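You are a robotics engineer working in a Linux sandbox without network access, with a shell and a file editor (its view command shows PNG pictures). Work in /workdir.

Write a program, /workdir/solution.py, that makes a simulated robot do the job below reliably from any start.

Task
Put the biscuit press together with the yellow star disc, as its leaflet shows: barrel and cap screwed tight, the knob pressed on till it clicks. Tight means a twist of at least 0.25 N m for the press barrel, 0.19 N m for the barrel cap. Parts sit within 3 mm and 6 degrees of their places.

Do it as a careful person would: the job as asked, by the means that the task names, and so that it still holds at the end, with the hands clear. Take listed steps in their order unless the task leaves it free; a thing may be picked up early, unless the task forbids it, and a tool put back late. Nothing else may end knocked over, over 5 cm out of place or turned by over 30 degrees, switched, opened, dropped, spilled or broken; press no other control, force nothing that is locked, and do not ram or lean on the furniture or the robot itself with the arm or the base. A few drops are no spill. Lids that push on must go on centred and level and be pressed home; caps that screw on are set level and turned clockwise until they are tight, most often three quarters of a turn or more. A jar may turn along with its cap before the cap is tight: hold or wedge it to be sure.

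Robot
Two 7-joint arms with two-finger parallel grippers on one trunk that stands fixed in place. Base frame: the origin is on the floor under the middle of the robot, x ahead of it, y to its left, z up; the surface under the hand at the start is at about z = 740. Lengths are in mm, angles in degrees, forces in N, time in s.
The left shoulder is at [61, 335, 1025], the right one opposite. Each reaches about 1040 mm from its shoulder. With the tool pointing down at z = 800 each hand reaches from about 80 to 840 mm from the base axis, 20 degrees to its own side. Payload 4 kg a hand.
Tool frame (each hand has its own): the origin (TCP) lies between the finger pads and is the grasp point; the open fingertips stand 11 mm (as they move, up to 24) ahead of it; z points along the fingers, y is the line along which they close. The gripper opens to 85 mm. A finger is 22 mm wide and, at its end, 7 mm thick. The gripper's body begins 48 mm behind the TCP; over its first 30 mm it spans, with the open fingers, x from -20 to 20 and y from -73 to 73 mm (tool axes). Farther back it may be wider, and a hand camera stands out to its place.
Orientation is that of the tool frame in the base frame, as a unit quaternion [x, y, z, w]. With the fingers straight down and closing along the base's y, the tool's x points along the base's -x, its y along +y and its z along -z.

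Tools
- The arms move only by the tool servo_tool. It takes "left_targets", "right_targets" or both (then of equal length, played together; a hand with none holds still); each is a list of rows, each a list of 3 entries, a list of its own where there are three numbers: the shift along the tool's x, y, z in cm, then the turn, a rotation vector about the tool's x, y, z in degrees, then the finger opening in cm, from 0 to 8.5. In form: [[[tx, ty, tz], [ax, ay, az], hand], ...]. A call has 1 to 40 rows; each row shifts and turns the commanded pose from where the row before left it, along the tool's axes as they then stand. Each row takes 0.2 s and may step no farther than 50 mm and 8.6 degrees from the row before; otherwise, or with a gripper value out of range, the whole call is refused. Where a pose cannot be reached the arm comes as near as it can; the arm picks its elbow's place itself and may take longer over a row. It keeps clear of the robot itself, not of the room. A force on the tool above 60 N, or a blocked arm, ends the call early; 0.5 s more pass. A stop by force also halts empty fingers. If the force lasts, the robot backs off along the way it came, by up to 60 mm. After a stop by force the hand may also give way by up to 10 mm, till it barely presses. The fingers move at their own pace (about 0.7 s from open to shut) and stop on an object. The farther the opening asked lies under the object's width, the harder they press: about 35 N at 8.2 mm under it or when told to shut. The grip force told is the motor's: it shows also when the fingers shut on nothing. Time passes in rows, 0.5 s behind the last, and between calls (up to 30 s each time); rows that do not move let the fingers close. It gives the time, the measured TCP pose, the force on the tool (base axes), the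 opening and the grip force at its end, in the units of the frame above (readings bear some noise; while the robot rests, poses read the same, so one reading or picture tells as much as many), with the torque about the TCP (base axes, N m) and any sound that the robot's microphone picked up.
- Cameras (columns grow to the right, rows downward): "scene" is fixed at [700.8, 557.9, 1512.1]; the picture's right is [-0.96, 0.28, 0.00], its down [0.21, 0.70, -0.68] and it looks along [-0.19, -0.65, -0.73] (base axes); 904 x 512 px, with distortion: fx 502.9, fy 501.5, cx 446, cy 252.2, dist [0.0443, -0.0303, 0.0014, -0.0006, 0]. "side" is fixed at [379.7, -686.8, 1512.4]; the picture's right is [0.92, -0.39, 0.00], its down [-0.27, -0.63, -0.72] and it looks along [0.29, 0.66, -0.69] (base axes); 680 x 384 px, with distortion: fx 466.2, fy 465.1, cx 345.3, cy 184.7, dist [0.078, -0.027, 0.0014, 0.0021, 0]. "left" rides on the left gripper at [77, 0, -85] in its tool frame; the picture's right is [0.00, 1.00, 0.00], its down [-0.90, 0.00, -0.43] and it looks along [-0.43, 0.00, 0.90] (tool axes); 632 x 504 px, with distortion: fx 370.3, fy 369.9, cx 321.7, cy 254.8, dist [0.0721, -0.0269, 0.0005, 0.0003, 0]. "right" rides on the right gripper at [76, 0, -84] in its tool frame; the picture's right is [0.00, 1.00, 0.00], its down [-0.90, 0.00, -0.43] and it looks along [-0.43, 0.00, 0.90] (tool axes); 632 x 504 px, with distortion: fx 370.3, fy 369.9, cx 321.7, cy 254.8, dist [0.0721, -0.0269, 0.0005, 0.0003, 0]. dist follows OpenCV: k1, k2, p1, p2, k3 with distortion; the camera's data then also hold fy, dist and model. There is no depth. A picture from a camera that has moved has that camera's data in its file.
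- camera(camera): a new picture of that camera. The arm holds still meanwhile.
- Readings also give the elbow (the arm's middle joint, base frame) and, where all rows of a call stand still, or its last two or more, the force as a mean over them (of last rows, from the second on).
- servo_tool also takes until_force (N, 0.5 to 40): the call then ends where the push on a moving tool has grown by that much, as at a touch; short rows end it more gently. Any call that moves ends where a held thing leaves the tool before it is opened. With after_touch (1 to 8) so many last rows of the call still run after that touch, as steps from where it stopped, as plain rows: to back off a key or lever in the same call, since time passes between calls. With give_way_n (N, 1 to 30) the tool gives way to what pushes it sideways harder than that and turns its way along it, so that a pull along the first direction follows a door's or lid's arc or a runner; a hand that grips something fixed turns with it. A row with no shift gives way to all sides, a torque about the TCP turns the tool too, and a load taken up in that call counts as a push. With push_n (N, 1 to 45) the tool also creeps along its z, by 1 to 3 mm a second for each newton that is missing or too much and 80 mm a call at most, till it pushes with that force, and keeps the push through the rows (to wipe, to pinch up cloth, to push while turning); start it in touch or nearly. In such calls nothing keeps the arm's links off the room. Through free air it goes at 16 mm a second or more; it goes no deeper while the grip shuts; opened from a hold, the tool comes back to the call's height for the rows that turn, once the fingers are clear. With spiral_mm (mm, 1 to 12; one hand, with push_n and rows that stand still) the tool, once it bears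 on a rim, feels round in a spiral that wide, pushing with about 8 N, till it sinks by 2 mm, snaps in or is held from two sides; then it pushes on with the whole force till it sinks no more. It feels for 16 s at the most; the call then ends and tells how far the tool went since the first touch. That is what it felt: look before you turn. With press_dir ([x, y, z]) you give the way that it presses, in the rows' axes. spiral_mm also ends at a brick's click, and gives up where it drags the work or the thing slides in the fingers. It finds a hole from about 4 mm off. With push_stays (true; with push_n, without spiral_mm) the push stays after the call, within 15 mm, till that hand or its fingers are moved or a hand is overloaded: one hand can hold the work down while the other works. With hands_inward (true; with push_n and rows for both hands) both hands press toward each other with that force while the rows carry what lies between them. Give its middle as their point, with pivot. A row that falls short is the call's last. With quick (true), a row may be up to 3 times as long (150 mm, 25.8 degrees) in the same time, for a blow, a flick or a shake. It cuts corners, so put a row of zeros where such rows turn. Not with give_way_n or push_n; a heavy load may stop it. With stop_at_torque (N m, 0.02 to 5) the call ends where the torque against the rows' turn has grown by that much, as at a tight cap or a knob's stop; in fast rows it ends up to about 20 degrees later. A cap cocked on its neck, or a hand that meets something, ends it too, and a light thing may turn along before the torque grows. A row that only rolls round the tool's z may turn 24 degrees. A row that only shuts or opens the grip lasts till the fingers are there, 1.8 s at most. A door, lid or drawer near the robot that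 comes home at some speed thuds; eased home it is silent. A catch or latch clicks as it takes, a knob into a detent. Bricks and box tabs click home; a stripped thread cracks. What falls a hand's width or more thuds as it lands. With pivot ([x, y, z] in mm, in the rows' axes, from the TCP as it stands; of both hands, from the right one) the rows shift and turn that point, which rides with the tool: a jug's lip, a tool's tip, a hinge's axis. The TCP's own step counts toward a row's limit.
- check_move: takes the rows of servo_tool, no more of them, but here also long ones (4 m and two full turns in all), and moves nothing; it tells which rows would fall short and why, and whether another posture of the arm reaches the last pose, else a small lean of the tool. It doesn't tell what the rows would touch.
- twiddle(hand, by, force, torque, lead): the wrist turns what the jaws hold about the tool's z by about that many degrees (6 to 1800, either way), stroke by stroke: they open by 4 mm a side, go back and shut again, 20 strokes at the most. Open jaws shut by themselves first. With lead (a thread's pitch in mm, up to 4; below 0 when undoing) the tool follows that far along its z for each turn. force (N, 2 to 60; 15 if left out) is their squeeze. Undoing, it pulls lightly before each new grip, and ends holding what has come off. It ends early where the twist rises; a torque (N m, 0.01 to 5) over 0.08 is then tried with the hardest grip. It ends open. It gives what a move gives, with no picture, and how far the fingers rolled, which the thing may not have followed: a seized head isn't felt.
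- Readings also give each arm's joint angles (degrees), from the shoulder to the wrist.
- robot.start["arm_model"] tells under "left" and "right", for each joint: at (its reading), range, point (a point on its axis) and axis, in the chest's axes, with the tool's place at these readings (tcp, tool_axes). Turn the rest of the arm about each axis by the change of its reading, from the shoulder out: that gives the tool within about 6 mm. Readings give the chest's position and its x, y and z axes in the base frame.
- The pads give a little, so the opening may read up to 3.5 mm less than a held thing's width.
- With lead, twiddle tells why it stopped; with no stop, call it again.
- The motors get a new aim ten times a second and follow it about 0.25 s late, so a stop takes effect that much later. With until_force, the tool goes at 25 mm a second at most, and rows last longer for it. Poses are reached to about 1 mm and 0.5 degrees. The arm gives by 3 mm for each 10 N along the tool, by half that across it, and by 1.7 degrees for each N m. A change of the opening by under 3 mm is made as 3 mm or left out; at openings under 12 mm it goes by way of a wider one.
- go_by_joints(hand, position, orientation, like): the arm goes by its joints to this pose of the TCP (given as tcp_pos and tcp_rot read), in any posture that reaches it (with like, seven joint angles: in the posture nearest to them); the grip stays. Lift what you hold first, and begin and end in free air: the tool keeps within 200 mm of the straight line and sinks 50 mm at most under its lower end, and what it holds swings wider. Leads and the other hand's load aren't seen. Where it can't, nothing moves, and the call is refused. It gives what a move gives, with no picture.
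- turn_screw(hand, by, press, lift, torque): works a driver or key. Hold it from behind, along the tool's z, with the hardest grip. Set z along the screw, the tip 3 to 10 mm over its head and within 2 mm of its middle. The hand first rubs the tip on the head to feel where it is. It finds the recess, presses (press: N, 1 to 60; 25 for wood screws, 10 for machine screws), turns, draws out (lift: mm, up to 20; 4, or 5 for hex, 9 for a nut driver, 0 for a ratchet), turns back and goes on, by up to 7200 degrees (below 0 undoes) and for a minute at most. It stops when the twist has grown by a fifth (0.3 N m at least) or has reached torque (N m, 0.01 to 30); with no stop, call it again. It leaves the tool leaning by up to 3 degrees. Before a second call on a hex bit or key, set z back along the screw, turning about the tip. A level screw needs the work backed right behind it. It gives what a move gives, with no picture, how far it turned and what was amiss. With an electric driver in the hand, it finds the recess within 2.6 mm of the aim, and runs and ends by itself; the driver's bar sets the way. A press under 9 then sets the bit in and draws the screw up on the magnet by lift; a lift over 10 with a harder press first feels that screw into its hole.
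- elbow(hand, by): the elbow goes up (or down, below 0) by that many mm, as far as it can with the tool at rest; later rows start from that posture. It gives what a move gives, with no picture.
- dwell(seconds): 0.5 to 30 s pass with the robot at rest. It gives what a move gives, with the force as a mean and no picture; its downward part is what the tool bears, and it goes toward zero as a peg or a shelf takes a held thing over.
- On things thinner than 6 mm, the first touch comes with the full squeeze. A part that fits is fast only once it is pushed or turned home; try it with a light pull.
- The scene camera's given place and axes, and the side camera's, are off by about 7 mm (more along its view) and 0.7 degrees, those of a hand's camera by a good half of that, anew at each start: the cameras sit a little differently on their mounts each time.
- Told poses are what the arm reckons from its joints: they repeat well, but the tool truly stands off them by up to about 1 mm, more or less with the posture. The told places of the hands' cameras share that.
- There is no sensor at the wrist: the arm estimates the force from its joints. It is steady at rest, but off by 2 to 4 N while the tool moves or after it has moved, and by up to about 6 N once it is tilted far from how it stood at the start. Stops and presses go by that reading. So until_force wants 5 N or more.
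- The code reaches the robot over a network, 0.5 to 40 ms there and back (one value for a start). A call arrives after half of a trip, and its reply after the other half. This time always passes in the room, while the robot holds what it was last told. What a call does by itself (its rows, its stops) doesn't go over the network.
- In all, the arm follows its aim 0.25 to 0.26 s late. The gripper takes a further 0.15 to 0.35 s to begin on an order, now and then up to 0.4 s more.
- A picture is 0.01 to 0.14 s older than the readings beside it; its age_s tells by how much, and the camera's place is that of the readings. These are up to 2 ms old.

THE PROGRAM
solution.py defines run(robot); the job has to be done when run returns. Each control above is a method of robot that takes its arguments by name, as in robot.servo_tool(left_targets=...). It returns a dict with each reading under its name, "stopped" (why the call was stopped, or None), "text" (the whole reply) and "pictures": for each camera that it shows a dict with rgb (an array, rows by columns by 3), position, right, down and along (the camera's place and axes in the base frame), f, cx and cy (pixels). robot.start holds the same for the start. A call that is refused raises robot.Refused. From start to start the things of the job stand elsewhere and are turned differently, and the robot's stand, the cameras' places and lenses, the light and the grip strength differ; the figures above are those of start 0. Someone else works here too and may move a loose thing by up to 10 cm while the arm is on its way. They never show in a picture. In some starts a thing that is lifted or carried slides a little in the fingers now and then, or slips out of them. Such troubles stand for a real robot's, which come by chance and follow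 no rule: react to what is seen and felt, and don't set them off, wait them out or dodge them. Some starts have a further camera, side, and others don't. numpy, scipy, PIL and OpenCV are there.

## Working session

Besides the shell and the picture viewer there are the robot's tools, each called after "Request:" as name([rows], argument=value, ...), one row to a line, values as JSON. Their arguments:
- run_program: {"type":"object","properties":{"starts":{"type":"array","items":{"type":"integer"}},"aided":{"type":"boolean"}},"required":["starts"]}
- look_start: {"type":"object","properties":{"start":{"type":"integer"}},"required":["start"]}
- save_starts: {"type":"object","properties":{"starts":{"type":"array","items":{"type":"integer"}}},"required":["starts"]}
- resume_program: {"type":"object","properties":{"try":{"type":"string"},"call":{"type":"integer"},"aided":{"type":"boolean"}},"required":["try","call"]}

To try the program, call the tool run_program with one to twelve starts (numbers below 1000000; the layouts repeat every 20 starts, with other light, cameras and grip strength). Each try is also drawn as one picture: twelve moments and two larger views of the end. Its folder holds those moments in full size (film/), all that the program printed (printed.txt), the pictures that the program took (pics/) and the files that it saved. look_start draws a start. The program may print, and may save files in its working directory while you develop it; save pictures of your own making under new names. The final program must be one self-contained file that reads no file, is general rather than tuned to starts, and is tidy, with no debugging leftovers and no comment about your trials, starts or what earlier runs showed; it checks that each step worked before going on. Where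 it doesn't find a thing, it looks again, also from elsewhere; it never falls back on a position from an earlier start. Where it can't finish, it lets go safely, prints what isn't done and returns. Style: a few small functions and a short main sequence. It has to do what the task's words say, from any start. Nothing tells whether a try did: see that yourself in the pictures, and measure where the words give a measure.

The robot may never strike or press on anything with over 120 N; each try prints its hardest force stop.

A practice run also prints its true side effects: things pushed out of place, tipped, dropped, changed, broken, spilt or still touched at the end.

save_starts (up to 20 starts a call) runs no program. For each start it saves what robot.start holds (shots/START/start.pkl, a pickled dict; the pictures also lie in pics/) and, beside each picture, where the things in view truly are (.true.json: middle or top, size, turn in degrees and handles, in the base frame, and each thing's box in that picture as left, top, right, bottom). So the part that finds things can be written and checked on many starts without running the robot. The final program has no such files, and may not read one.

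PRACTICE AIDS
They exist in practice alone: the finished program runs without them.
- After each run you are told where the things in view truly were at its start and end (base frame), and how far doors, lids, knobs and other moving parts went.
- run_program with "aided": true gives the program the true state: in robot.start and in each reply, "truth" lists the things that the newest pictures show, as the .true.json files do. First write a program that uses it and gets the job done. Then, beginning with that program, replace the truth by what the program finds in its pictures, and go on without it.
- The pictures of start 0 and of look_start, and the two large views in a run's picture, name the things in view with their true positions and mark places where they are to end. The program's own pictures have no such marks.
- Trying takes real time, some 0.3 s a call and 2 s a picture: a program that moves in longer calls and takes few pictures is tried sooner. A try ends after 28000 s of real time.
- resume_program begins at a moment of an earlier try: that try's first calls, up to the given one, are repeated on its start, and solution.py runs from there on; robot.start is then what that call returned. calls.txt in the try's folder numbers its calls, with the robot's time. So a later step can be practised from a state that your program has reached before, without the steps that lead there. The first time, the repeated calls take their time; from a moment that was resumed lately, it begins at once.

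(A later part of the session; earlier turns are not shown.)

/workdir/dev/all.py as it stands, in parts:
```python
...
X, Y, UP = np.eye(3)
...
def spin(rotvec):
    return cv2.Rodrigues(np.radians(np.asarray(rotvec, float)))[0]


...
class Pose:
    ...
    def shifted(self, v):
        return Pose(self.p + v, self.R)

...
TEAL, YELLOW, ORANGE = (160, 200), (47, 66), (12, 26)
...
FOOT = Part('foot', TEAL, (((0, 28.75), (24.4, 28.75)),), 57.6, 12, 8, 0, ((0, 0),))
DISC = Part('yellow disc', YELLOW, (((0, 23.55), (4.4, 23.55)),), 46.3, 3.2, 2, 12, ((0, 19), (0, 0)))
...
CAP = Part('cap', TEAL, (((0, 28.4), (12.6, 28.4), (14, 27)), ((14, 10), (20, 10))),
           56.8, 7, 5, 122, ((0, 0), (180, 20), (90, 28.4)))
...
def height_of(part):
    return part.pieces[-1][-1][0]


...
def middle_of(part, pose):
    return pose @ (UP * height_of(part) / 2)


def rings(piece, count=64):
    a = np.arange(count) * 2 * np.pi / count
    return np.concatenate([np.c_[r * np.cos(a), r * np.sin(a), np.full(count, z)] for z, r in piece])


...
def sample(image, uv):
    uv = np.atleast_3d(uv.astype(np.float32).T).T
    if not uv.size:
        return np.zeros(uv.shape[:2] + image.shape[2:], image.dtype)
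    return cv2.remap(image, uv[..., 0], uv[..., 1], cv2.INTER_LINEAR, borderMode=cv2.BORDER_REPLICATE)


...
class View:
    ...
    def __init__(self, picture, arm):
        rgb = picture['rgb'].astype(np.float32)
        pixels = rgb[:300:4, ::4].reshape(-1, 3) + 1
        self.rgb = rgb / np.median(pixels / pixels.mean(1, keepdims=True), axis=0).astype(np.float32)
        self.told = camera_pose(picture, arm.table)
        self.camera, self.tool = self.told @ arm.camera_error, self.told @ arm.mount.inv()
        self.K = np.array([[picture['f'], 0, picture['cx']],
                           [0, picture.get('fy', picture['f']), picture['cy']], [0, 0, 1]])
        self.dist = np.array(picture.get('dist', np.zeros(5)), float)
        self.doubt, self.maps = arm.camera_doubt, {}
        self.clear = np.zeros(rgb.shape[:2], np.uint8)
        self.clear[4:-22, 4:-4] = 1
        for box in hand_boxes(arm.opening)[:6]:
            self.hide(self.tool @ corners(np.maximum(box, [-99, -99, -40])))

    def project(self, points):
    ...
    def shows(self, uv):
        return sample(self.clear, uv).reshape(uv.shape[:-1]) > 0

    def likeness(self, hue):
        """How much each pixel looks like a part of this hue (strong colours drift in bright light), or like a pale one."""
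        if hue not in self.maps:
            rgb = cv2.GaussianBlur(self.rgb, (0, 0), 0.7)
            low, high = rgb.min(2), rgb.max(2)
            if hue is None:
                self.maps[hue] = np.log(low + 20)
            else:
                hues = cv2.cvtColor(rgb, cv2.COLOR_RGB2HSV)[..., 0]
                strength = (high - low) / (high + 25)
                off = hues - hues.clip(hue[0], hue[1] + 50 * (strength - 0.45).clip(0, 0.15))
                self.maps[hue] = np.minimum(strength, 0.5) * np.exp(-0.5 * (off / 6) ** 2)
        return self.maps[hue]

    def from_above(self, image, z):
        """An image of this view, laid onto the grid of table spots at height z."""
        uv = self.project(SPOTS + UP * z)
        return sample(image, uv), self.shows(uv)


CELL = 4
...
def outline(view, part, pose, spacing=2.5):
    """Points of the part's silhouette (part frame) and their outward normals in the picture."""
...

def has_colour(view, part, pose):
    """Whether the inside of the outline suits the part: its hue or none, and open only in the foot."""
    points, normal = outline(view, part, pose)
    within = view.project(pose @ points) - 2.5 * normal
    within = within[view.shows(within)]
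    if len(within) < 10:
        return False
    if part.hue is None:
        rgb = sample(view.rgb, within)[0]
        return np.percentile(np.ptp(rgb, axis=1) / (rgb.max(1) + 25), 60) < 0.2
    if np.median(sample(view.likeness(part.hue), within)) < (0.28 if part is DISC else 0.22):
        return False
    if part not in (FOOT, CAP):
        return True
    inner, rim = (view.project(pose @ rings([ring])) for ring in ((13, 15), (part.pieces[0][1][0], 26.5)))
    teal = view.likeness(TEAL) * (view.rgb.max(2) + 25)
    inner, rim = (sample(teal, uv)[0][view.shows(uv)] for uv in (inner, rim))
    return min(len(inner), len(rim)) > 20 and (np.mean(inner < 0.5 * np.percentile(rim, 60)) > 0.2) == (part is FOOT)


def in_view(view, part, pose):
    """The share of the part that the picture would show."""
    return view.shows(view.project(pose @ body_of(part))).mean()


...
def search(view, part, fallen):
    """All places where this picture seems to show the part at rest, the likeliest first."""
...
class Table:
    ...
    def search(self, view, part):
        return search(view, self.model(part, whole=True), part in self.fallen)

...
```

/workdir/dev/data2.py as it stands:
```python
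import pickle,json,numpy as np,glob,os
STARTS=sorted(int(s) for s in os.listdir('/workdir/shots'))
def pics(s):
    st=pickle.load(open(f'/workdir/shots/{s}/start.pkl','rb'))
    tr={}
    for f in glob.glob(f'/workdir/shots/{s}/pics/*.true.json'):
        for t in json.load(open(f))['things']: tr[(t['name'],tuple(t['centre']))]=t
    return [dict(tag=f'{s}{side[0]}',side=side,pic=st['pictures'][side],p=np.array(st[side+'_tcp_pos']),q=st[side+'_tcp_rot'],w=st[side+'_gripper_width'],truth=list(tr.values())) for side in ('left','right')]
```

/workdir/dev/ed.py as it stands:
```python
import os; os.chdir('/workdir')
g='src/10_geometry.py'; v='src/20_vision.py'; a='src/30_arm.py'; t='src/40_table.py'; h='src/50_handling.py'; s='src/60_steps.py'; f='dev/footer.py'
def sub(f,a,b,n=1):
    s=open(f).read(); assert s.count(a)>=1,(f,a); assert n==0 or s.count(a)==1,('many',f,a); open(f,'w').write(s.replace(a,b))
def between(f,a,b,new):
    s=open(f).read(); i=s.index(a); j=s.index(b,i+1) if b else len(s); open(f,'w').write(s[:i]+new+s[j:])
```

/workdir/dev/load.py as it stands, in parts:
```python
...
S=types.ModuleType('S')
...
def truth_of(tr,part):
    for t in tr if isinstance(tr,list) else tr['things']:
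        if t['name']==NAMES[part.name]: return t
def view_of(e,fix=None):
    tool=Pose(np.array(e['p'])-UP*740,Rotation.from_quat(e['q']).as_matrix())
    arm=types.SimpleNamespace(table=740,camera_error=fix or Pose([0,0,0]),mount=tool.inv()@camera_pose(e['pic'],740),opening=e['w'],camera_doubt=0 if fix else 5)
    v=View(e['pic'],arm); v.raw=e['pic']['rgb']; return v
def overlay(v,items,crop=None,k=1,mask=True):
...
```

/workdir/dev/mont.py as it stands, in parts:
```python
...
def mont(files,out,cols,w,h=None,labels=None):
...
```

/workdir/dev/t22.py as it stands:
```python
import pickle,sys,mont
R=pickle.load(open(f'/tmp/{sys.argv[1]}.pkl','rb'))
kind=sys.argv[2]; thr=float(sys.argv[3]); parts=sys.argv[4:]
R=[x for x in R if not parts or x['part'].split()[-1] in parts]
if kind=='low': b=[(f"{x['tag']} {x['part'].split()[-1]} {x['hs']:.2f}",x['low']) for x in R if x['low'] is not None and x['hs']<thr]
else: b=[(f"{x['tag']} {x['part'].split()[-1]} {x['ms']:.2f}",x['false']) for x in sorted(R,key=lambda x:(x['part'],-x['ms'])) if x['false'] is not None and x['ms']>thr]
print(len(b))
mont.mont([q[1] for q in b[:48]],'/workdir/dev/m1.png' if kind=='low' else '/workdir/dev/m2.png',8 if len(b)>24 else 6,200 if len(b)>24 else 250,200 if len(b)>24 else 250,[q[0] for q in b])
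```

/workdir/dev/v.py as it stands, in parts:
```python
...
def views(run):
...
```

View /workdir/dev/m1.png

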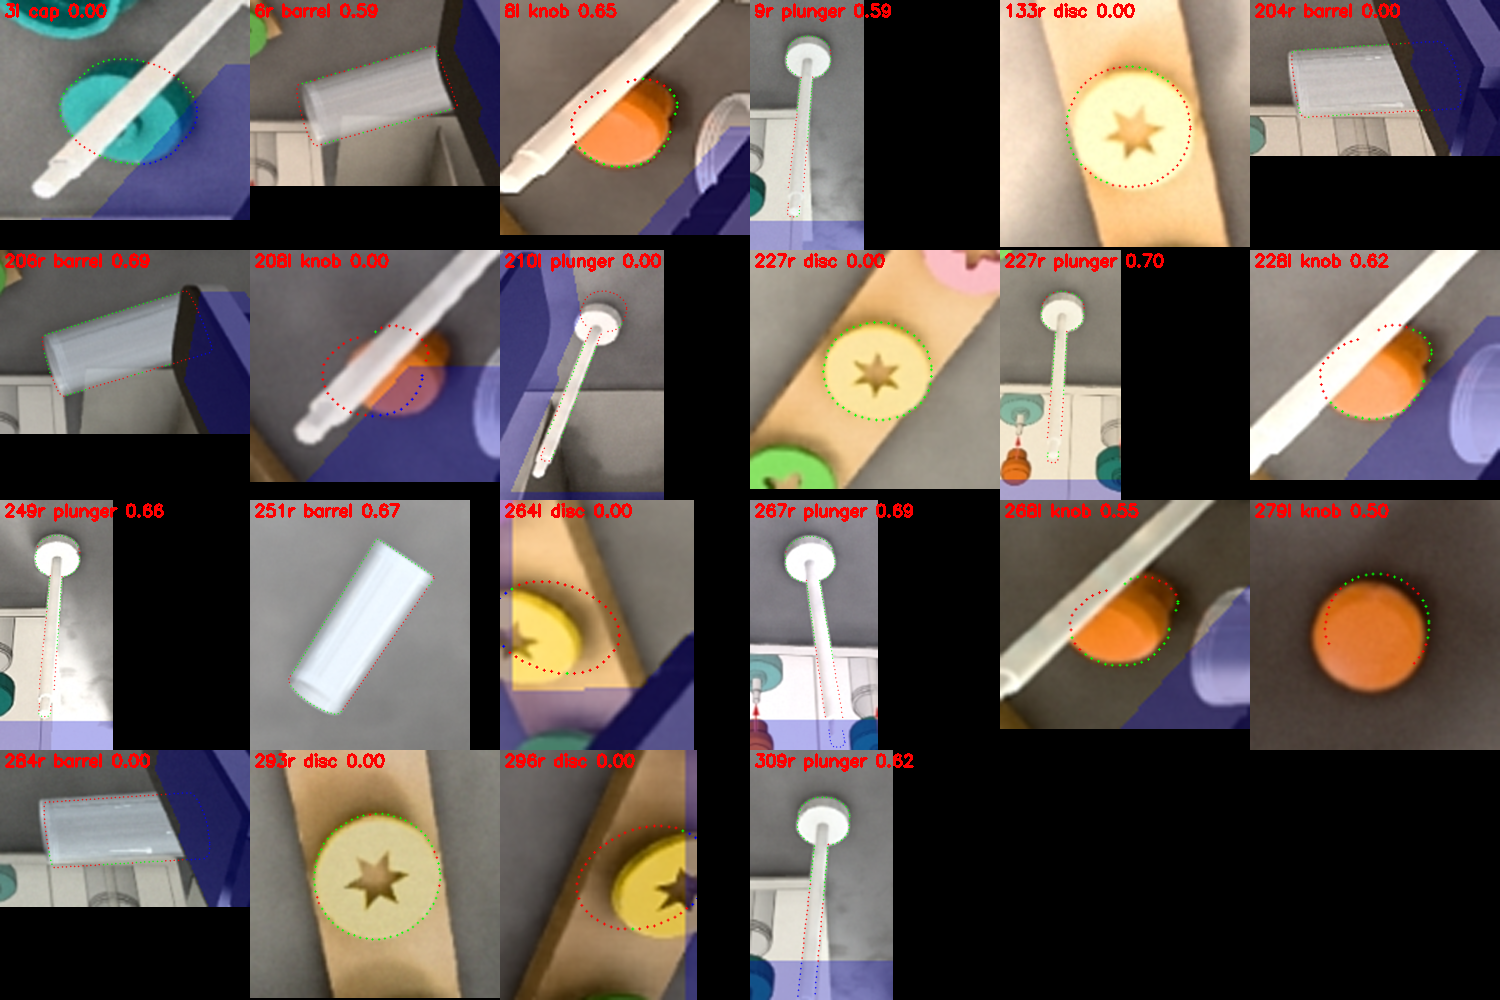

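View /workdir/dev/m2.png

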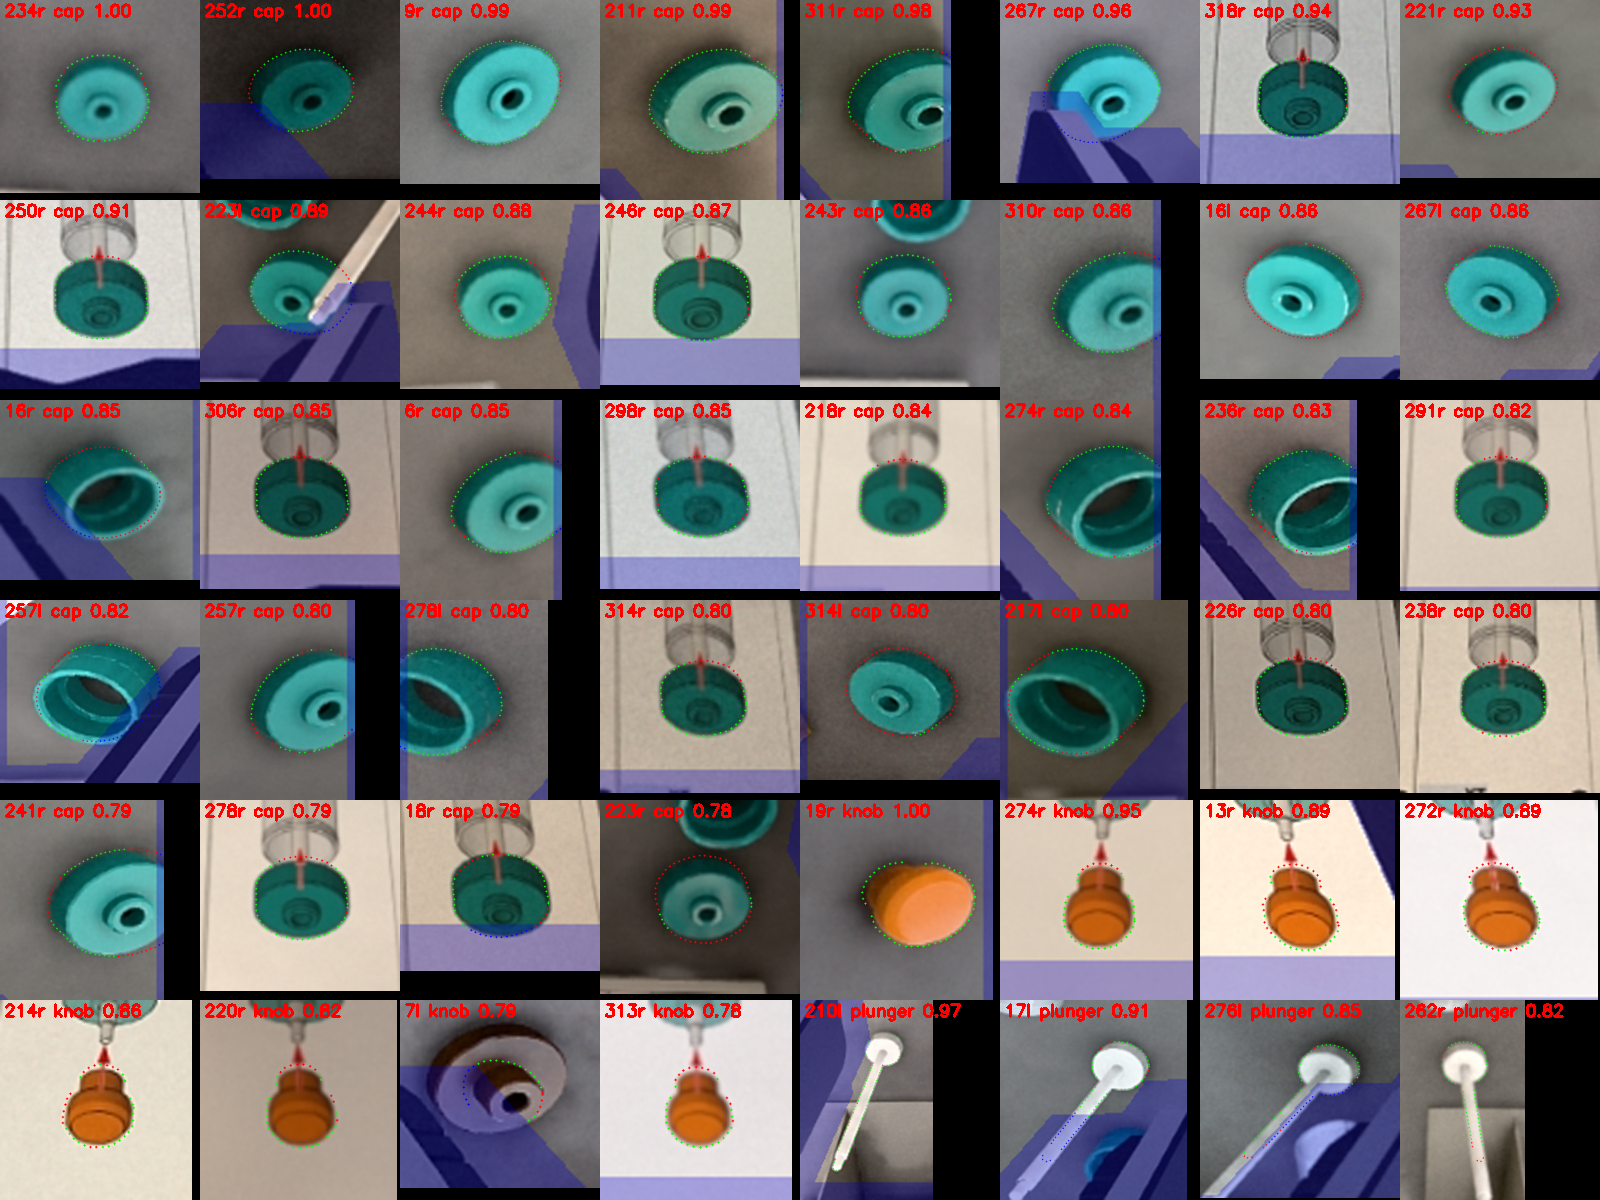

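```bash
cd /workdir/dev; export OMP_NUM_THREADS=1 OPENBLAS_NUM_THREADS=1
cat > t23.py <<'E'
from load import *
from data2 import *
import time,pickle,sys
from multiprocessing import Pool
S.has_colour=lambda *a:True
def job(s):
    rows=[]
    for e in pics(s):
        v=view_of(e); part=DISC
        t=truth_of(e['truth'],part)
        if not t: continue
        c=np.array(t['centre'])-UP*740
        for sg in search(v,part,False):
            if sg.score<0.45: continue
            pose=sg.pose
            points, normal = outline(v, part, pose)
            within = v.project(pose @ points) - 2.5 * normal
            within = within[v.shows(within)]
            rgb=np.median(sample(v.rgb,within)[0],axis=0); raw=np.median(sample(v.raw,within)[0],axis=0)
            hue=cv2.cvtColor(rgb.reshape(1,1,3).astype(np.float32),cv2.COLOR_RGB2HSV)[0,0,0]
            lk=np.median(sample(v.likeness(part.hue),within))
            mid=np.median(sample(v.likeness(part.hue),v.project(pose@rings([(4.4,3)],16))))
            rows.append(dict(tag=e['tag'],true=np.linalg.norm((middle_of(part,pose)-c)[:2])<22,score=sg.score,x=pose.p,rgb=rgb,raw=raw,hue=hue,lk=lk,mid=mid,im=overlay(v,[(part,pose)],15,3)))
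    return rows
if __name__=='__main__':
    with Pool(2) as p: R=sum(p.map(job,STARTS,chunksize=2),[])
    pickle.dump(R,open('/tmp/disc.pkl','wb'))
E
time python3 t23.py; python3 - <<'E'
import pickle,numpy as np,mont
np.set_printoptions(precision=0,suppress=True)
R=pickle.load(open('/tmp/disc.pkl','rb'))
seen=set()
T=sorted([r for r in R if r['true'] and r['score']>0.75],key=lambda r:r['lk'])
for r in T[:30]:
    if r['tag'] in seen: continue
    seen.add(r['tag']); print('T',r['tag'],'%.2f'%r['score'],r['rgb'],r['raw'],'hue %.0f lk %.2f mid %.2f'%(r['hue'],r['lk'],r['mid']))
print('hue pct',np.percentile([r['hue'] for r in T],[0,1,5,50,95,99,100]))
print('mid/lk',np.percentile([100*r['mid']/r['lk'] for r in T],[0,1,5,50,95,99,100]))
F=[r for r in R if not r['true'] and r['score']>0.55 and r['lk']>0.04]
F=list({(r['tag'],round(r['x'][0]/60),round(r['x'][1]/60)):r for r in sorted(F,key=lambda r:r['score'])}.values())
F.sort(key=lambda r:-r['lk']); print(len(F))
G=[r for r in F if r['lk']<0.33]
mont.mont([r['im'] for r in G[:60]],'m1.png',10,160,160,['%s %.2f %.2f'%(r['tag'],r['score'],r['lk']) for r in G])
for r in G[:24]: print('F',r['tag'],'%.2f'%r['score'],r['x'],r['rgb'],'hue %.0f lk %.2f mid %.2f'%(r['hue'],r['lk'],r['mid']))
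E
```

```text
T 293r 0.81 [210. 198. 153.] [215. 202. 147.] hue 48 lk 0.25 mid 0.10
T 227r 0.93 [240. 225. 171.] [253. 228. 159.] hue 47 lk 0.26 mid 0.14
T 247l 0.95 [233. 246. 169.] [254. 243. 156.] hue 70 lk 0.26 mid 0.17
T 315r 0.78 [241. 225. 166.] [248. 225. 161.] hue 48 lk 0.28 mid 0.12
T 211r 0.89 [218. 205. 151.] [251. 204. 129.] hue 48 lk 0.28 mid 0.12
T 207r 0.84 [228. 212. 154.] [241. 215. 143.] hue 47 lk 0.29 mid 0.12
T 249r 1.00 [250. 241. 168.] [255. 241. 164.] hue 54 lk 0.30 mid 0.11
T 203r 0.88 [222. 227. 153.] [255. 224. 132.] hue 64 lk 0.30 mid 0.13
T 273r 0.84 [252. 235. 169.] [255. 236. 166.] hue 48 lk 0.30 mid 0.09
T 280l 0.98 [227. 215. 153.] [239. 215. 145.] hue 50 lk 0.30 mid 0.25
T 236r 0.95 [233. 231. 155.] [255. 226. 144.] hue 58 lk 0.30 mid 0.13
T 222r 0.91 [237. 230. 157.] [254. 227. 147.] hue 54 lk 0.31 mid 0.14
T 246r 0.95 [216. 201. 143.] [220. 205. 137.] hue 48 lk 0.31 mid 0.09
T 232l 0.94 [244. 240. 159.] [255. 239. 153.] hue 57 lk 0.31 mid 0.26
T 229r 0.83 [224. 210. 144.] [236. 207. 139.] hue 50 lk 0.32 mid 0.15
T 277r 0.96 [250. 241. 160.] [255. 237. 160.] hue 54 lk 0.33 mid 0.08
T 307r 0.94 [246. 234. 157.] [255. 237. 149.] hue 52 lk 0.33 mid 0.13
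T 239l 0.87 [243. 226. 154.] [250. 224. 151.] hue 49 lk 0.33 mid 0.31
T 311r 0.83 [240. 230. 152.] [255. 234. 140.] hue 53 lk 0.33 mid 0.14
T 263r 0.91 [241. 235. 153.] [255. 234. 145.] hue 56 lk 0.33 mid 0.14
hue pct [46. 47. 48. 49. 57. 64. 70.]
mid/lk [14. 16. 18. 35. 66. 91. 94.]
32
F 280l 0.98 [ 646. -233.   -0.] [228. 215. 154.] hue 50 lk 0.29 mid 0.23
F 242l 0.96 [587. 342.  -0.] [240. 221. 172.] hue 43 lk 0.21 mid 0.06
F 242l 0.92 [683. 342.  -0.] [240. 221. 172.] hue 44 lk 0.21 mid 0.06
F 7l 0.94 [588. 345.  -0.] [258. 246. 197.] hue 49 lk 0.20 mid 0.04
F 18l 0.85 [633. 399.  -0.] [233. 223. 185.] hue 48 lk 0.18 mid 0.02
F 292l 0.61 [ 693. -126.   19.] [ 83. 109.  35.] hue 81 lk 0.18 mid 0.36
F 18l 0.82 [537. 398.  -0.] [233. 228. 190.] hue 52 lk 0.17 mid 0.05
F 18l 0.91 [623. 390.  19.] [233. 221. 184.] hue 45 lk 0.17 mid 0.02
F 18l 0.94 [531. 389.  19.] [233. 226. 190.] hue 50 lk 0.16 mid 0.05
F 253l 0.74 [523. 386.  19.] [236. 223. 184.] hue 44 lk 0.16 mid 0.05
F 253l 0.75 [527. 399.  -0.] [237. 223. 183.] hue 45 lk 0.15 mid 0.05
F 228l 0.81 [577. 438.  19.] [243. 226. 188.] hue 42 lk 0.15 mid 0.04
F 8l 0.94 [577. 443.  -0.] [230. 222. 191.] hue 47 lk 0.15 mid 0.05
F 8l 0.98 [570. 435.  19.] [230. 222. 191.] hue 47 lk 0.14 mid 0.05
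F 261l 0.95 [581. 339.  19.] [242. 239. 208.] hue 55 lk 0.13 mid 0.09
F 8l 0.76 [672. 444.  -0.] [230. 223. 194.] hue 48 lk 0.13 mid 0.02
F 293l 0.58 [605. 373.  19.] [88. 64. 30.] hue 34 lk 0.12 mid 0.00
F 307l 0.94 [579. 335.  19.] [245. 243. 215.] hue 55 lk 0.11 mid 0.10
F 253l 0.62 [624. 400.  -0.] [237. 216. 176.] hue 39 lk 0.11 mid 0.04
F 201l 0.66 [663. 331.  19.] [110.  82.  39.] hue 36 lk 0.10 mid 0.00
F 9l 0.96 [586. 335.  19.] [251. 225. 178.] hue 39 lk 0.10 mid 0.06
F 19l 0.59 [ 650. -168.   19.] [113. 132.  67.] hue 77 lk 0.10 mid 0.28
F 298l 0.65 [532. 382.  19.] [255. 225. 172.] hue 38 lk 0.10 mid 0.03
F 202l 0.66 [657. 333.  19.] [85. 64. 27.] hue 38 lk 0.10 mid 0.00
real	0m17.702s
user	0m33.035s
sys	0m1.134s
```

View /workdir/dev/m1.png

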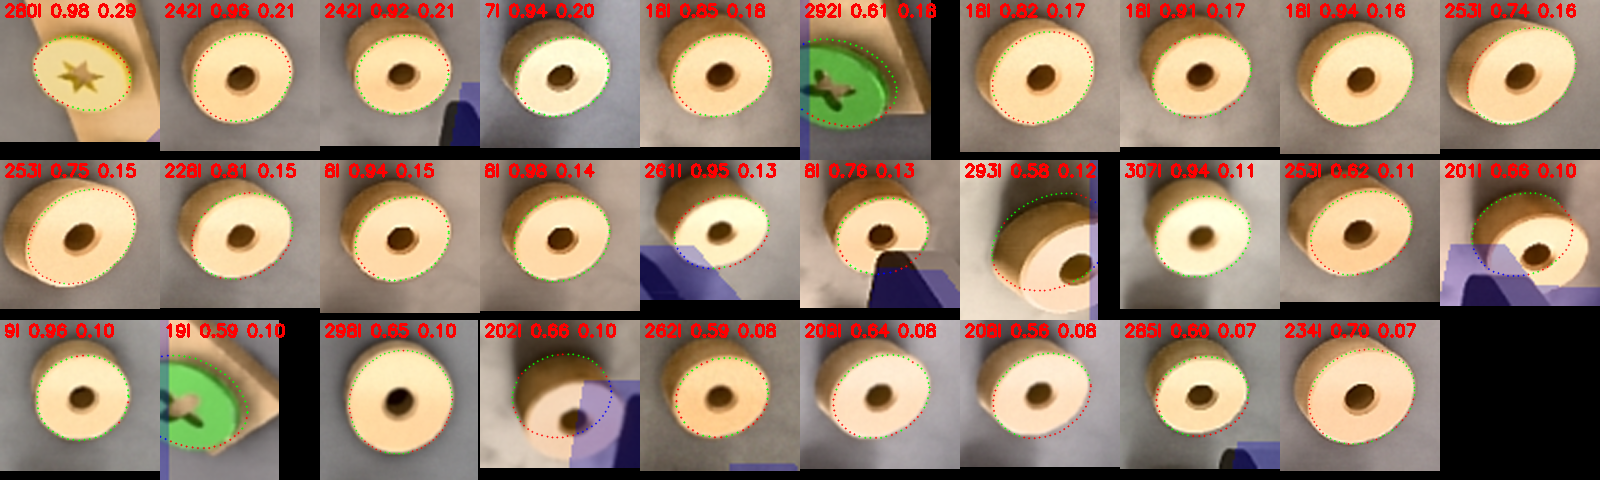

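```bash
cd /workdir/dev; export OMP_NUM_THREADS=1 OPENBLAS_NUM_THREADS=1
cat > t24.py <<'E'
from v import *
from data2 import *
from multiprocessing import Pool
S.has_colour=lambda *a:True
def star(view,pose):
    ring=sample(view.rgb,view.project(pose@rings([(4.4,8)],48)))[0]
    waves=np.linalg.norm(np.fft.rfft(ring,axis=0),axis=1)[1:]
    return waves[5]/np.linalg.norm(waves), waves[5]/24
def rows_of(tag,v,c):
    rows=[];part=DISC
    for sg in search(v,part,False):
        if sg.score<0.45: continue
        pose=sg.pose
        points, normal = outline(v, part, pose)
        within = v.project(pose @ points) - 2.5 * normal
        within = within[v.shows(within)]
        lk=np.median(sample(v.likeness(part.hue),within))
        rows.append(dict(tag=tag,true=np.linalg.norm((middle_of(part,pose)-c)[:2])<32,score=sg.score,x=pose.p,lk=lk,star=star(v,pose),im=overlay(v,[(part,pose)],15,3)))
    return rows
def job(s):
    rows=[]
    for e in pics(s):
        t=truth_of(e['truth'],DISC)
        if t: rows+=rows_of(e['tag'],view_of(e),np.array(t['centre'])-UP*740)
    return rows
if __name__=='__main__':
    with Pool(2) as p: R=sum(p.map(job,STARTS,chunksize=2),[])
    T=[r for r in R if r['true'] and r['score']>0.7]; F=[r for r in R if not r['true']]
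    print('true',np.sort([r['star'][0] for r in T])[:30]); print('false',sorted([(round(r['star'][0],2),r['tag']) for r in F])[-10:])
    c=np.array(truth_of(pics(133)[1]['truth'],DISC)['centre'])-UP*740
    ims=[];lab=[]
    for v in views('036_start133'):
        tp=Pose(c-UP*2.2)
        if in_view(v,DISC,tp)<0.8: continue
        rs=[r for r in rows_of(v.e['n'],v,c) if r['true']]
        print(v.e['n'],[(round(r['score'],2),r['x'].round(),round(float(r['lk']),2),np.round(r['star'],2)) for r in rs[:1]])
        ims.append(rs[0]['im'] if rs else overlay(v,[(DISC,tp)],15,3)); lab.append(v.e['n'])
    mont.mont(ims[:48],'m1.png',8,200,200,lab)
E
time python3 t24.py 2>&1 | cut -c1-300 | head -50
```

```text
true [0.31 0.37 0.38 0.5  0.65 0.73 0.75 0.76 0.79 0.8  0.81 0.81 0.81 0.81 0.81 0.82 0.82 0.82 0.83 0.83 0.83 0.83 0.83 0.83 0.83 0.83 0.83 0.83 0.83 0.84]
false [(np.float32(0.15), '230l'), (np.float32(0.15), '260l'), (np.float32(0.16), '19l'), (np.float32(0.16), '201l'), (np.float32(0.16), '255r'), (np.float32(0.16), '279l'), (np.float32(0.17), '293r'), (np.float32(0.19), '235l'), (np.float32(0.19), '237r'), (np.float32(0.24), '133l')]
1 []
2 [(np.float64(0.98), array([ 532., -262.,   19.]), 0.15, array([ 0.92, 46.56], dtype=float32))]
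4 [(np.float64(0.91), array([ 535., -259.,   19.]), 0.1, array([ 0.84, 49.76], dtype=float32))]
5 [(np.float64(0.88), array([ 533., -254.,   19.]), 0.09, array([ 0.85, 42.  ], dtype=float32))]
6 [(np.float64(0.91), array([ 530., -264.,   19.]), 0.16, array([ 0.88, 56.42], dtype=float32))]
8 [(np.float64(0.99), array([ 532., -257.,   19.]), 0.05, array([ 0.85, 49.13], dtype=float32))]
10 [(np.float64(0.7), array([ 532., -258.,   19.]), 0.1, array([ 0.91, 42.35], dtype=float32))]
11 [(np.float64(0.81), array([ 530., -262.,   19.]), 0.14, array([ 0.87, 36.95], dtype=float32))]
13 [(np.float64(0.81), array([ 556., -258.,   -0.]), 0.09, array([ 0.74, 54.88], dtype=float32))]
14 [(np.float64(0.98), array([ 532., -263.,   19.]), 0.14, array([ 0.9 , 47.87], dtype=float32))]
17 [(np.float64(0.83), array([ 525., -269.,   -0.]), 0.01, array([ 0.78, 38.31], dtype=float32))]
18 [(np.float64(0.92), array([ 530., -263.,   19.]), 0.15, array([ 0.88, 49.62], dtype=float32))]
23 [(np.float64(0.92), array([ 530., -261.,   19.]), 0.15, array([ 0.8 , 35.68], dtype=float32))]
25 [(np.float64(0.92), array([ 532., -260.,   19.]), 0.13, array([ 0.82, 53.18], dtype=float32))]
26 [(np.float64(0.93), array([ 532., -263.,   19.]), 0.03, array([ 0.9, 51.9], dtype=float32))]
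29 [(np.float64(0.87), array([ 533., -254.,   19.]), 0.1, array([ 0.81, 39.67], dtype=float32))]
30 []
35 [(np.float64(0.87), array([ 529., -262.,   19.]), 0.15, array([ 0.85, 32.39], dtype=float32))]
37 []
38 [(np.float64(0.91), array([ 533., -263.,   19.]), 0.01, array([ 0.92, 51.7 ], dtype=float32))]
41 []
42 []
47 []
50 [(np.float64(0.98), array([ 532., -262.,   19.]), 0.13, array([ 0.93, 55.59], dtype=float32))]
53 [(np.float64(0.95), array([ 533., -255.,   19.]), 0.07, array([ 0.83, 39.78], dtype=float32))]
54 []
59 [(np.float64(0.92), array([ 530., -262.,   19.]), 0.13, array([ 0.8 , 39.27], dtype=float32))]
61 [(np.float64(0.55), array([ 536., -264.,   19.]), 0.0, array([ 0.65, 26.9 ], dtype=float32))]
62 [(np.float64(0.95), array([ 532., -263.,   19.]), 0.02, array([ 0.92, 48.71], dtype=float32))]
65 [(np.float64(0.77), array([ 533., -255.,   19.]), 0.01, array([ 0.84, 40.22], dtype=float32))]
66 [(np.float64(0.92), array([ 530., -264.,   19.]), 0.15, array([ 0.89, 55.62], dtype=float32))]
71 [(np.float64(0.87), array([ 530., -262.,   19.]), 0.14, array([ 0.79, 31.17], dtype=float32))]
74 [(np.float64(1.0), array([ 533., -262.,   19.]), 0.1, array([ 0.92, 51.18], dtype=float32))]
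76 [(np.float64(0.92), array([ 534., -258.,   19.]), 0.11, array([ 0.87, 62.83], dtype=float32))]
77 [(np.float64(0.91), array([ 533., -255.,   19.]), 0.05, array([ 0.84, 41.92], dtype=float32))]
78 [(np.float64(0.95), array([ 530., -264.,   19.]), 0.1, array([ 0.89, 54.75], dtype=float32))]
83 [(np.float64(0.87), array([ 529., -261.,   19.]), 0.09, array([ 0.91, 36.31], dtype=float32))]
84 [(np.float64(0.58), array([ 531., -266.,   19.]), 0.18, array([0.05, 1.24], dtype=float32))]
85 [(np.float64(0.67), array([ 533., -271.,   19.]), 0.11, array([0.47, 6.61], dtype=float32))]
86 [(np.float64(0.93), array([ 533., -262.,   19.]), 0.16, array([ 0.87, 49.78], dtype=float32))]
88 []
89 [(np.float64(0.78), array([ 533., -254.,   19.]), 0.03, array([ 0.91, 43.07], dtype=float32))]
90 [(np.float64(0.95), array([ 529., -264.,   19.]), 0.08, array([ 0.85, 59.23], dtype=float32))]
95 []
96 [(np.float64(0.72), array([ 531., -267.,   19.]), 0.09, array([0.19, 2.57], dtype=float32))]
97 [(np.float64(0.81), array([ 535., -260.,   19.]), 0.1, array([ 0.85, 46.95], dtype=float32))]
98 [(np.float64(0.97), array([ 532., -263.,   19.]), 0.08, array([ 0.92, 49.46], dtype=float32))]
100 [(np.float64(0.93), array([ 541., -264.,   -0.]), 0.11, array([ 0.83, 63.92], dtype=float32))]
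real	0m28.455s
user	0m41.347s
sys	0m2.698s
```

View /workdir/dev/m1.png

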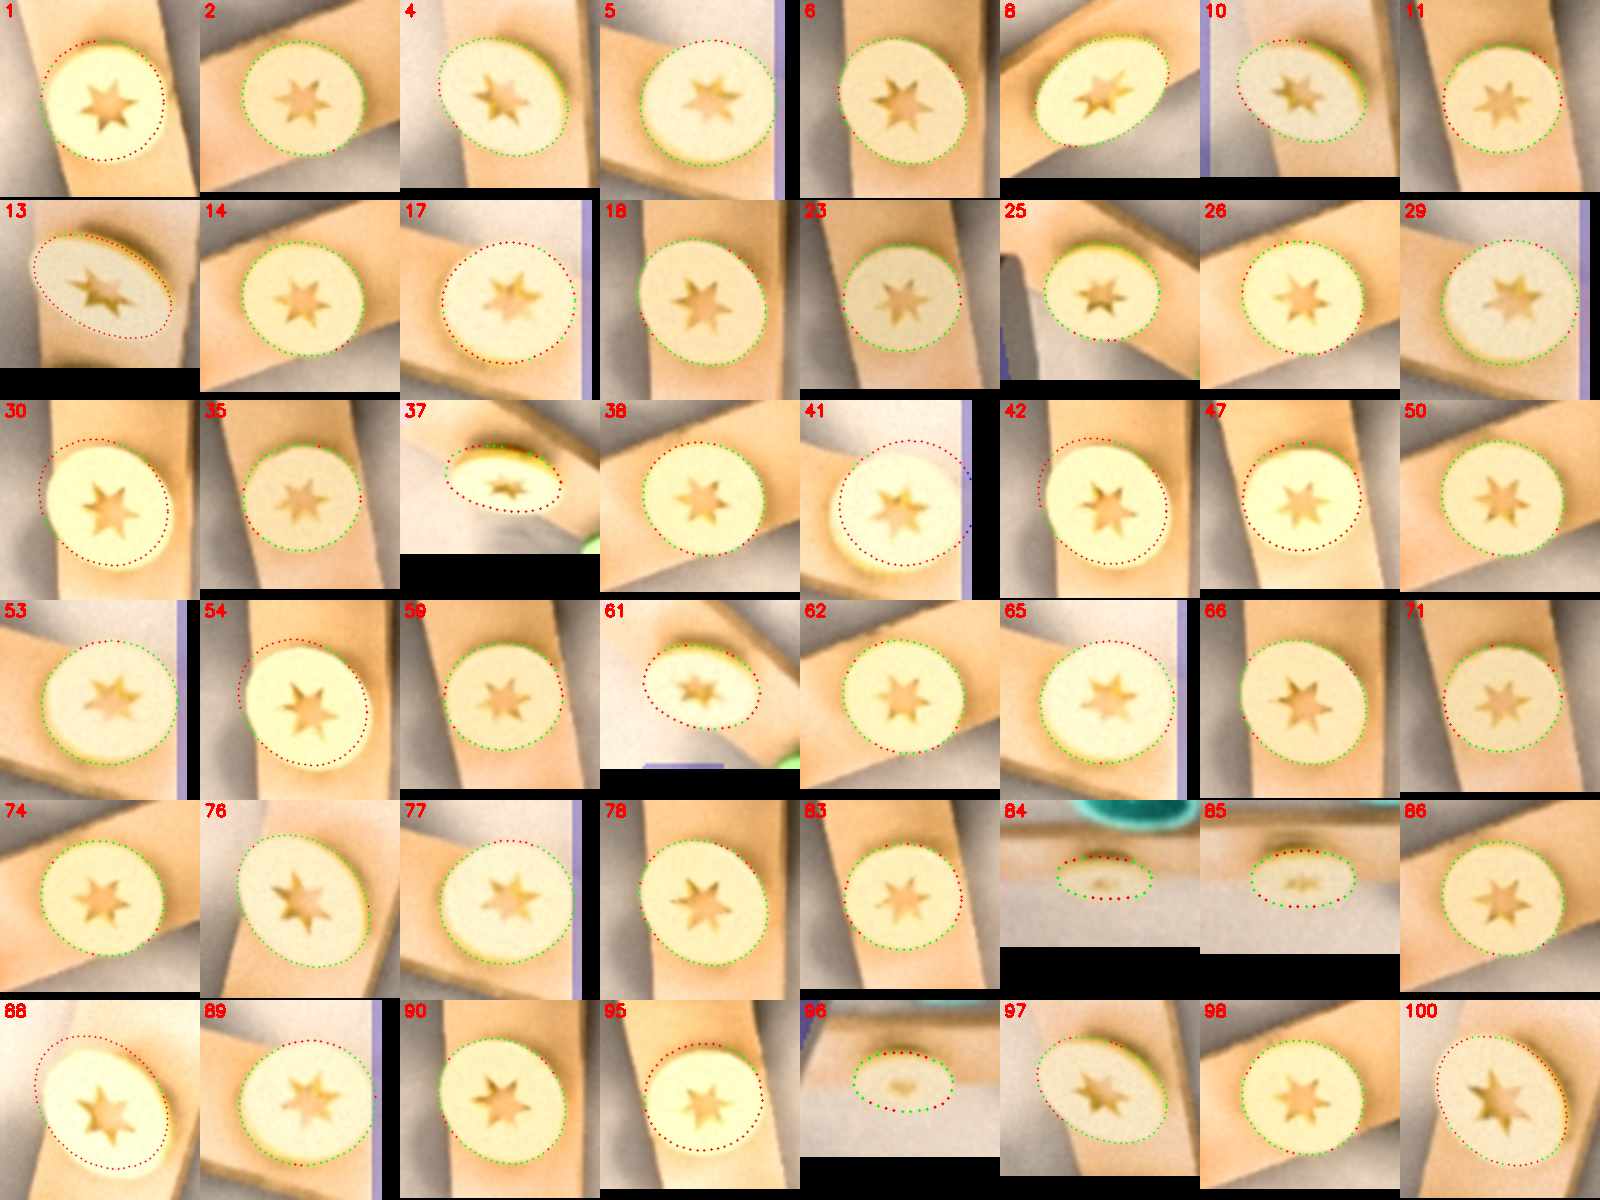

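```bash
cd /workdir/dev; export OMP_NUM_THREADS=1 OPENBLAS_NUM_THREADS=1
python3 - <<'E'
from v import *
from data2 import *
V=views('036_start133')
c=np.array(truth_of(pics(133)[1]['truth'],DISC)['centre'])-UP*740
for n in (1,2,8,17,26,30,38,41,61,62,65,88):
    v=V[n]; tp=Pose(c-UP*2.2)
    def col(p):
        rgb=np.median(sample(v.rgb,v.project(p))[0],axis=0); raw=np.median(sample(v.raw,v.project(p))[0],axis=0)
        return '%s %s hue %.0f s %.2f'%(raw,rgb.round(),cv2.cvtColor(rgb.reshape(1,1,3).astype(np.float32),cv2.COLOR_RGB2HSV)[0,0,0],np.ptp(rgb)/(rgb.max()+25))
    t=[x for x in pics(133)[1]['truth'] if x['name']=='disc rest'][0]; d=spin(UP*t['yaw'])@X
    print(n,col(tp@rings([(4.4,16)])),'| wood',col(np.array([c+d*k-UP*10 for k in (-42,-40,40,42)])))
# star measure on the other discs
def star(view,pose):
    ring=sample(view.rgb,view.project(pose@rings([(4.4,8)],48)))[0]
    waves=np.linalg.norm(np.fft.rfft(ring,axis=0),axis=1)[1:]
    return waves[5]/np.linalg.norm(waves)
out={}; ims=[]
for s in STARTS[:60]:
    for e in pics(s):
        v=view_of(e)
        for t in e['truth']:
            if t['name'].endswith('disc') and 'yellow' not in t['name']:
                p=Pose(np.array(t['centre'])-UP*742.2)
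                if in_view(v,DISC,p)>0.9:
                    b=max(star(v,p.shifted([dx,dy,0])) for dx in range(-8,9,2) for dy in range(-8,9,2))
                    rgb=np.median(sample(v.rgb,v.project(p@rings([(4.4,16)])))[0],axis=0)
                    out.setdefault(t['name'],[]).append((b,cv2.cvtColor(rgb.reshape(1,1,3).astype(np.float32),cv2.COLOR_RGB2HSV)[0,0,0]))
for k,x in out.items(): x=np.array(x); print(k,len(x),'star',np.percentile(x[:,0],[50,90,100]),'hue',np.percentile(x[:,1],[0,5,50,95,100]))
E
```

```text
1 [254. 254. 201.] [233. 254. 221.] hue 98 s 0.12 | wood [254. 220. 167.] [233. 220. 184.] hue 44 s 0.19
2 [255. 232. 181.] [233. 231. 200.] hue 56 s 0.13 | wood [247.5 197.5 147. ] [226. 197. 163.] hue 32 s 0.25
8 [255. 246. 193.] [234. 245. 213.] hue 81 s 0.12 | wood [254.5 210.  158.5] [233. 209. 174.] hue 35 s 0.23
17 [255.  241.5 200. ] [234. 240. 220.] hue 79 s 0.07 | wood [253.5 213.5 169. ] [233. 212. 186.] hue 34 s 0.18
26 [255.  247.  191.5] [233. 246. 212.] hue 83 s 0.12 | wood [254.5 215.  163. ] [233. 214. 180.] hue 39 s 0.20
30 [255. 254. 197.] [234. 254. 216.] hue 92 s 0.13 | wood [255.  217.5 159. ] [234. 217. 175.] hue 43 s 0.23
38 [255. 248. 193.] [233. 247. 214.] hue 86 s 0.12 | wood [255.  215.  162.5] [233. 214. 180.] hue 39 s 0.21
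41 [255. 251. 209.] [234. 249. 230.] hue 107 s 0.07 | wood [254.  221.  178.5] [233. 219. 196.] hue 37 s 0.14
61 [255. 251. 208.] [237. 251. 224.] hue 92 s 0.10 | wood [254.5 229.5 191. ] [237. 230. 206.] hue 47 s 0.12
62 [255. 246. 192.] [233. 246. 213.] hue 84 s 0.12 | wood [255.  216.  164.5] [233. 215. 182.] hue 39 s 0.20
65 [255. 250. 207.] [234. 247. 228.] hue 102 s 0.07 | wood [255.  221.  178.5] [234. 219. 196.] hue 36 s 0.15
88 [255.  254.5 216. ] [237. 255. 233.] hue 110 s 0.08 | wood [255.  233.5 191.5] [237. 233. 207.] hue 53 s 0.12
green clover disc 50 star [0.29 0.34 0.4 ] hue [ 96.56 101.33 106.99 109.53 110.2 ]
pink flower disc 61 star [0.4  0.46 0.52] hue [  3.75 303.37 338.75 345.31 351.39]
```

```bash
cd /workdir/dev; export OMP_NUM_THREADS=1 OPENBLAS_NUM_THREADS=1; cp -r ../src /tmp/src_037
python3 - <<'E'
from ed import *
sub(v,"""        self.rgb = rgb / np.median(pixels / pixels.mean(1, keepdims=True), axis=0).astype(np.float32)
""","""        cast = np.median(pixels / pixels.mean(1, keepdims=True), axis=0).astype(np.float32)
        self.rgb, self.glare = rgb / cast, (rgb[..., :2].min(2) / 25 - 9).clip(0, 1)
""")
between(v,"    def likeness","    def from_above",'''    def likeness(self, hue):
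        """How much each pixel looks like a part of this hue, or like a pale one.

        In bright light strong colours drift, and yellow washes out.
        """
        if hue not in self.maps:
            rgb = cv2.GaussianBlur(self.rgb, (0, 0), 0.7)
            low, high = rgb.min(2), rgb.max(2)
            if hue is None:
                self.maps[hue] = np.log(low + 20)
            else:
                hues = cv2.cvtColor(rgb, cv2.COLOR_RGB2HSV)[..., 0]
                strength = (high - low) / (high + 25)
                off = hues - hues.clip(hue[0], hue[1] + 50 * (strength - 0.45).clip(0, 0.15))
                self.maps[hue] = np.minimum(strength, 0.5) * np.exp(-0.5 * (off / 6) ** 2)
            if hue == YELLOW:
                self.maps[hue] += 0.25 * cv2.GaussianBlur(self.glare, (0, 0), 0.7)
        return self.maps[hue]

''')
between(v,"def has_colour","    if part not in (FOOT, CAP)",'''def has_star(view, pose):
    """Whether a circle round the disc's middle crosses six points of a hole."""
    circle = sample(view.rgb, view.project(pose @ rings([(height_of(DISC), 8)], 48)))[0]
    waves = np.linalg.norm(np.fft.rfft(circle, axis=0), axis=1)
    return waves[6] > 0.6 * np.linalg.norm(waves[1:])


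def has_colour(view, part, pose):
    """Whether the inside of the outline suits the part: its hue or none, a star in a pale disc, open only in the foot."""
    points, normal = outline(view, part, pose)
    within = view.project(pose @ points) - 2.5 * normal
    within = within[view.shows(within)]
    if len(within) < 10:
        return False
    rgb, like = sample(view.rgb, within)[0], np.median(sample(view.likeness(part.hue), within))
    strength = np.percentile(np.ptp(rgb, axis=1) / (rgb.max(1) + 25), 60)
    if part.hue is None:
        return strength < 0.2
    if part is DISC:
        return min(like, strength) > 0.3 or like > 0.08 and has_star(view, pose)
    if like < 0.22:
        return False
''')
E
python3 t21.py d1 disc; python3 t22.py d1 low 0.8;  python3 t22.py d1 false 0.55
python3 - <<'E'
from v import *
from data2 import *
c=np.array(truth_of(pics(133)[1]['truth'],DISC)['centre'])-UP*740
out=[]
for v in views('036_start133'):
    tp=Pose(c-UP*2.2)
    if in_view(v,DISC,tp)<0.8: continue
    ss=search(v,DISC,False); rs=[s.score for s in ss if np.linalg.norm((s.pose.p-c)[:2])<32]; fs=[s.score for s in ss if np.linalg.norm((s.pose.p-c)[:2])>=32]
    out.append('%d:%.2f/%.2f'%(v.e['n'],max(rs,default=0),max(fs,default=0)))
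print(' '.join(out))
E
```

```text
28.435587406158447
yellow disc n 144 <.3: 2 <.68: 2 <.8: 4 false [0.88 0.96 0.96 0.96 0.96 0.96 0.97 0.98 0.98 1.  ]
2
34
1:0.75/0.00 2:1.00/0.00 4:0.98/0.00 5:0.98/0.00 6:0.86/0.00 8:0.94/0.00 10:0.70/0.00 11:0.80/0.00 13:0.81/0.00 14:1.00/0.00 17:0.97/0.00 18:0.89/0.00 23:0.92/0.00 25:0.98/0.00 26:0.96/0.00 29:0.92/0.00 30:0.92/0.00 35:0.90/0.00 37:0.00/0.53 38:0.93/0.00 41:0.97/0.00 42:0.89/0.00 47:0.64/0.00 50:1.00/0.00 53:0.98/0.00 54:0.91/0.00 59:0.96/0.00 61:0.89/0.00 62:0.98/0.00 65:0.98/0.00 66:0.92/0.00 71:0.87/0.00 74:1.00/0.00 76:0.96/0.00 77:1.00/0.00 78:0.97/0.00 83:0.87/0.00 84:0.00/0.00 85:0.00/0.00 86:0.95/0.00 88:0.81/0.00 89:0.97/0.00 90:0.91/0.00 95:0.57/0.00 96:0.00/0.00 97:0.82/0.00 98:0.98/0.00 100:0.96/0.00 101:0.94/0.00 102:0.97/0.00 107:0.87/0.00 108:0.00/0.00 110:0.95/0.00 112:0.91/0.00 113:0.84/0.00 114:0.94/0.00 119:0.87/0.00 120:0.00/0.00 121:0.00/0.00
```

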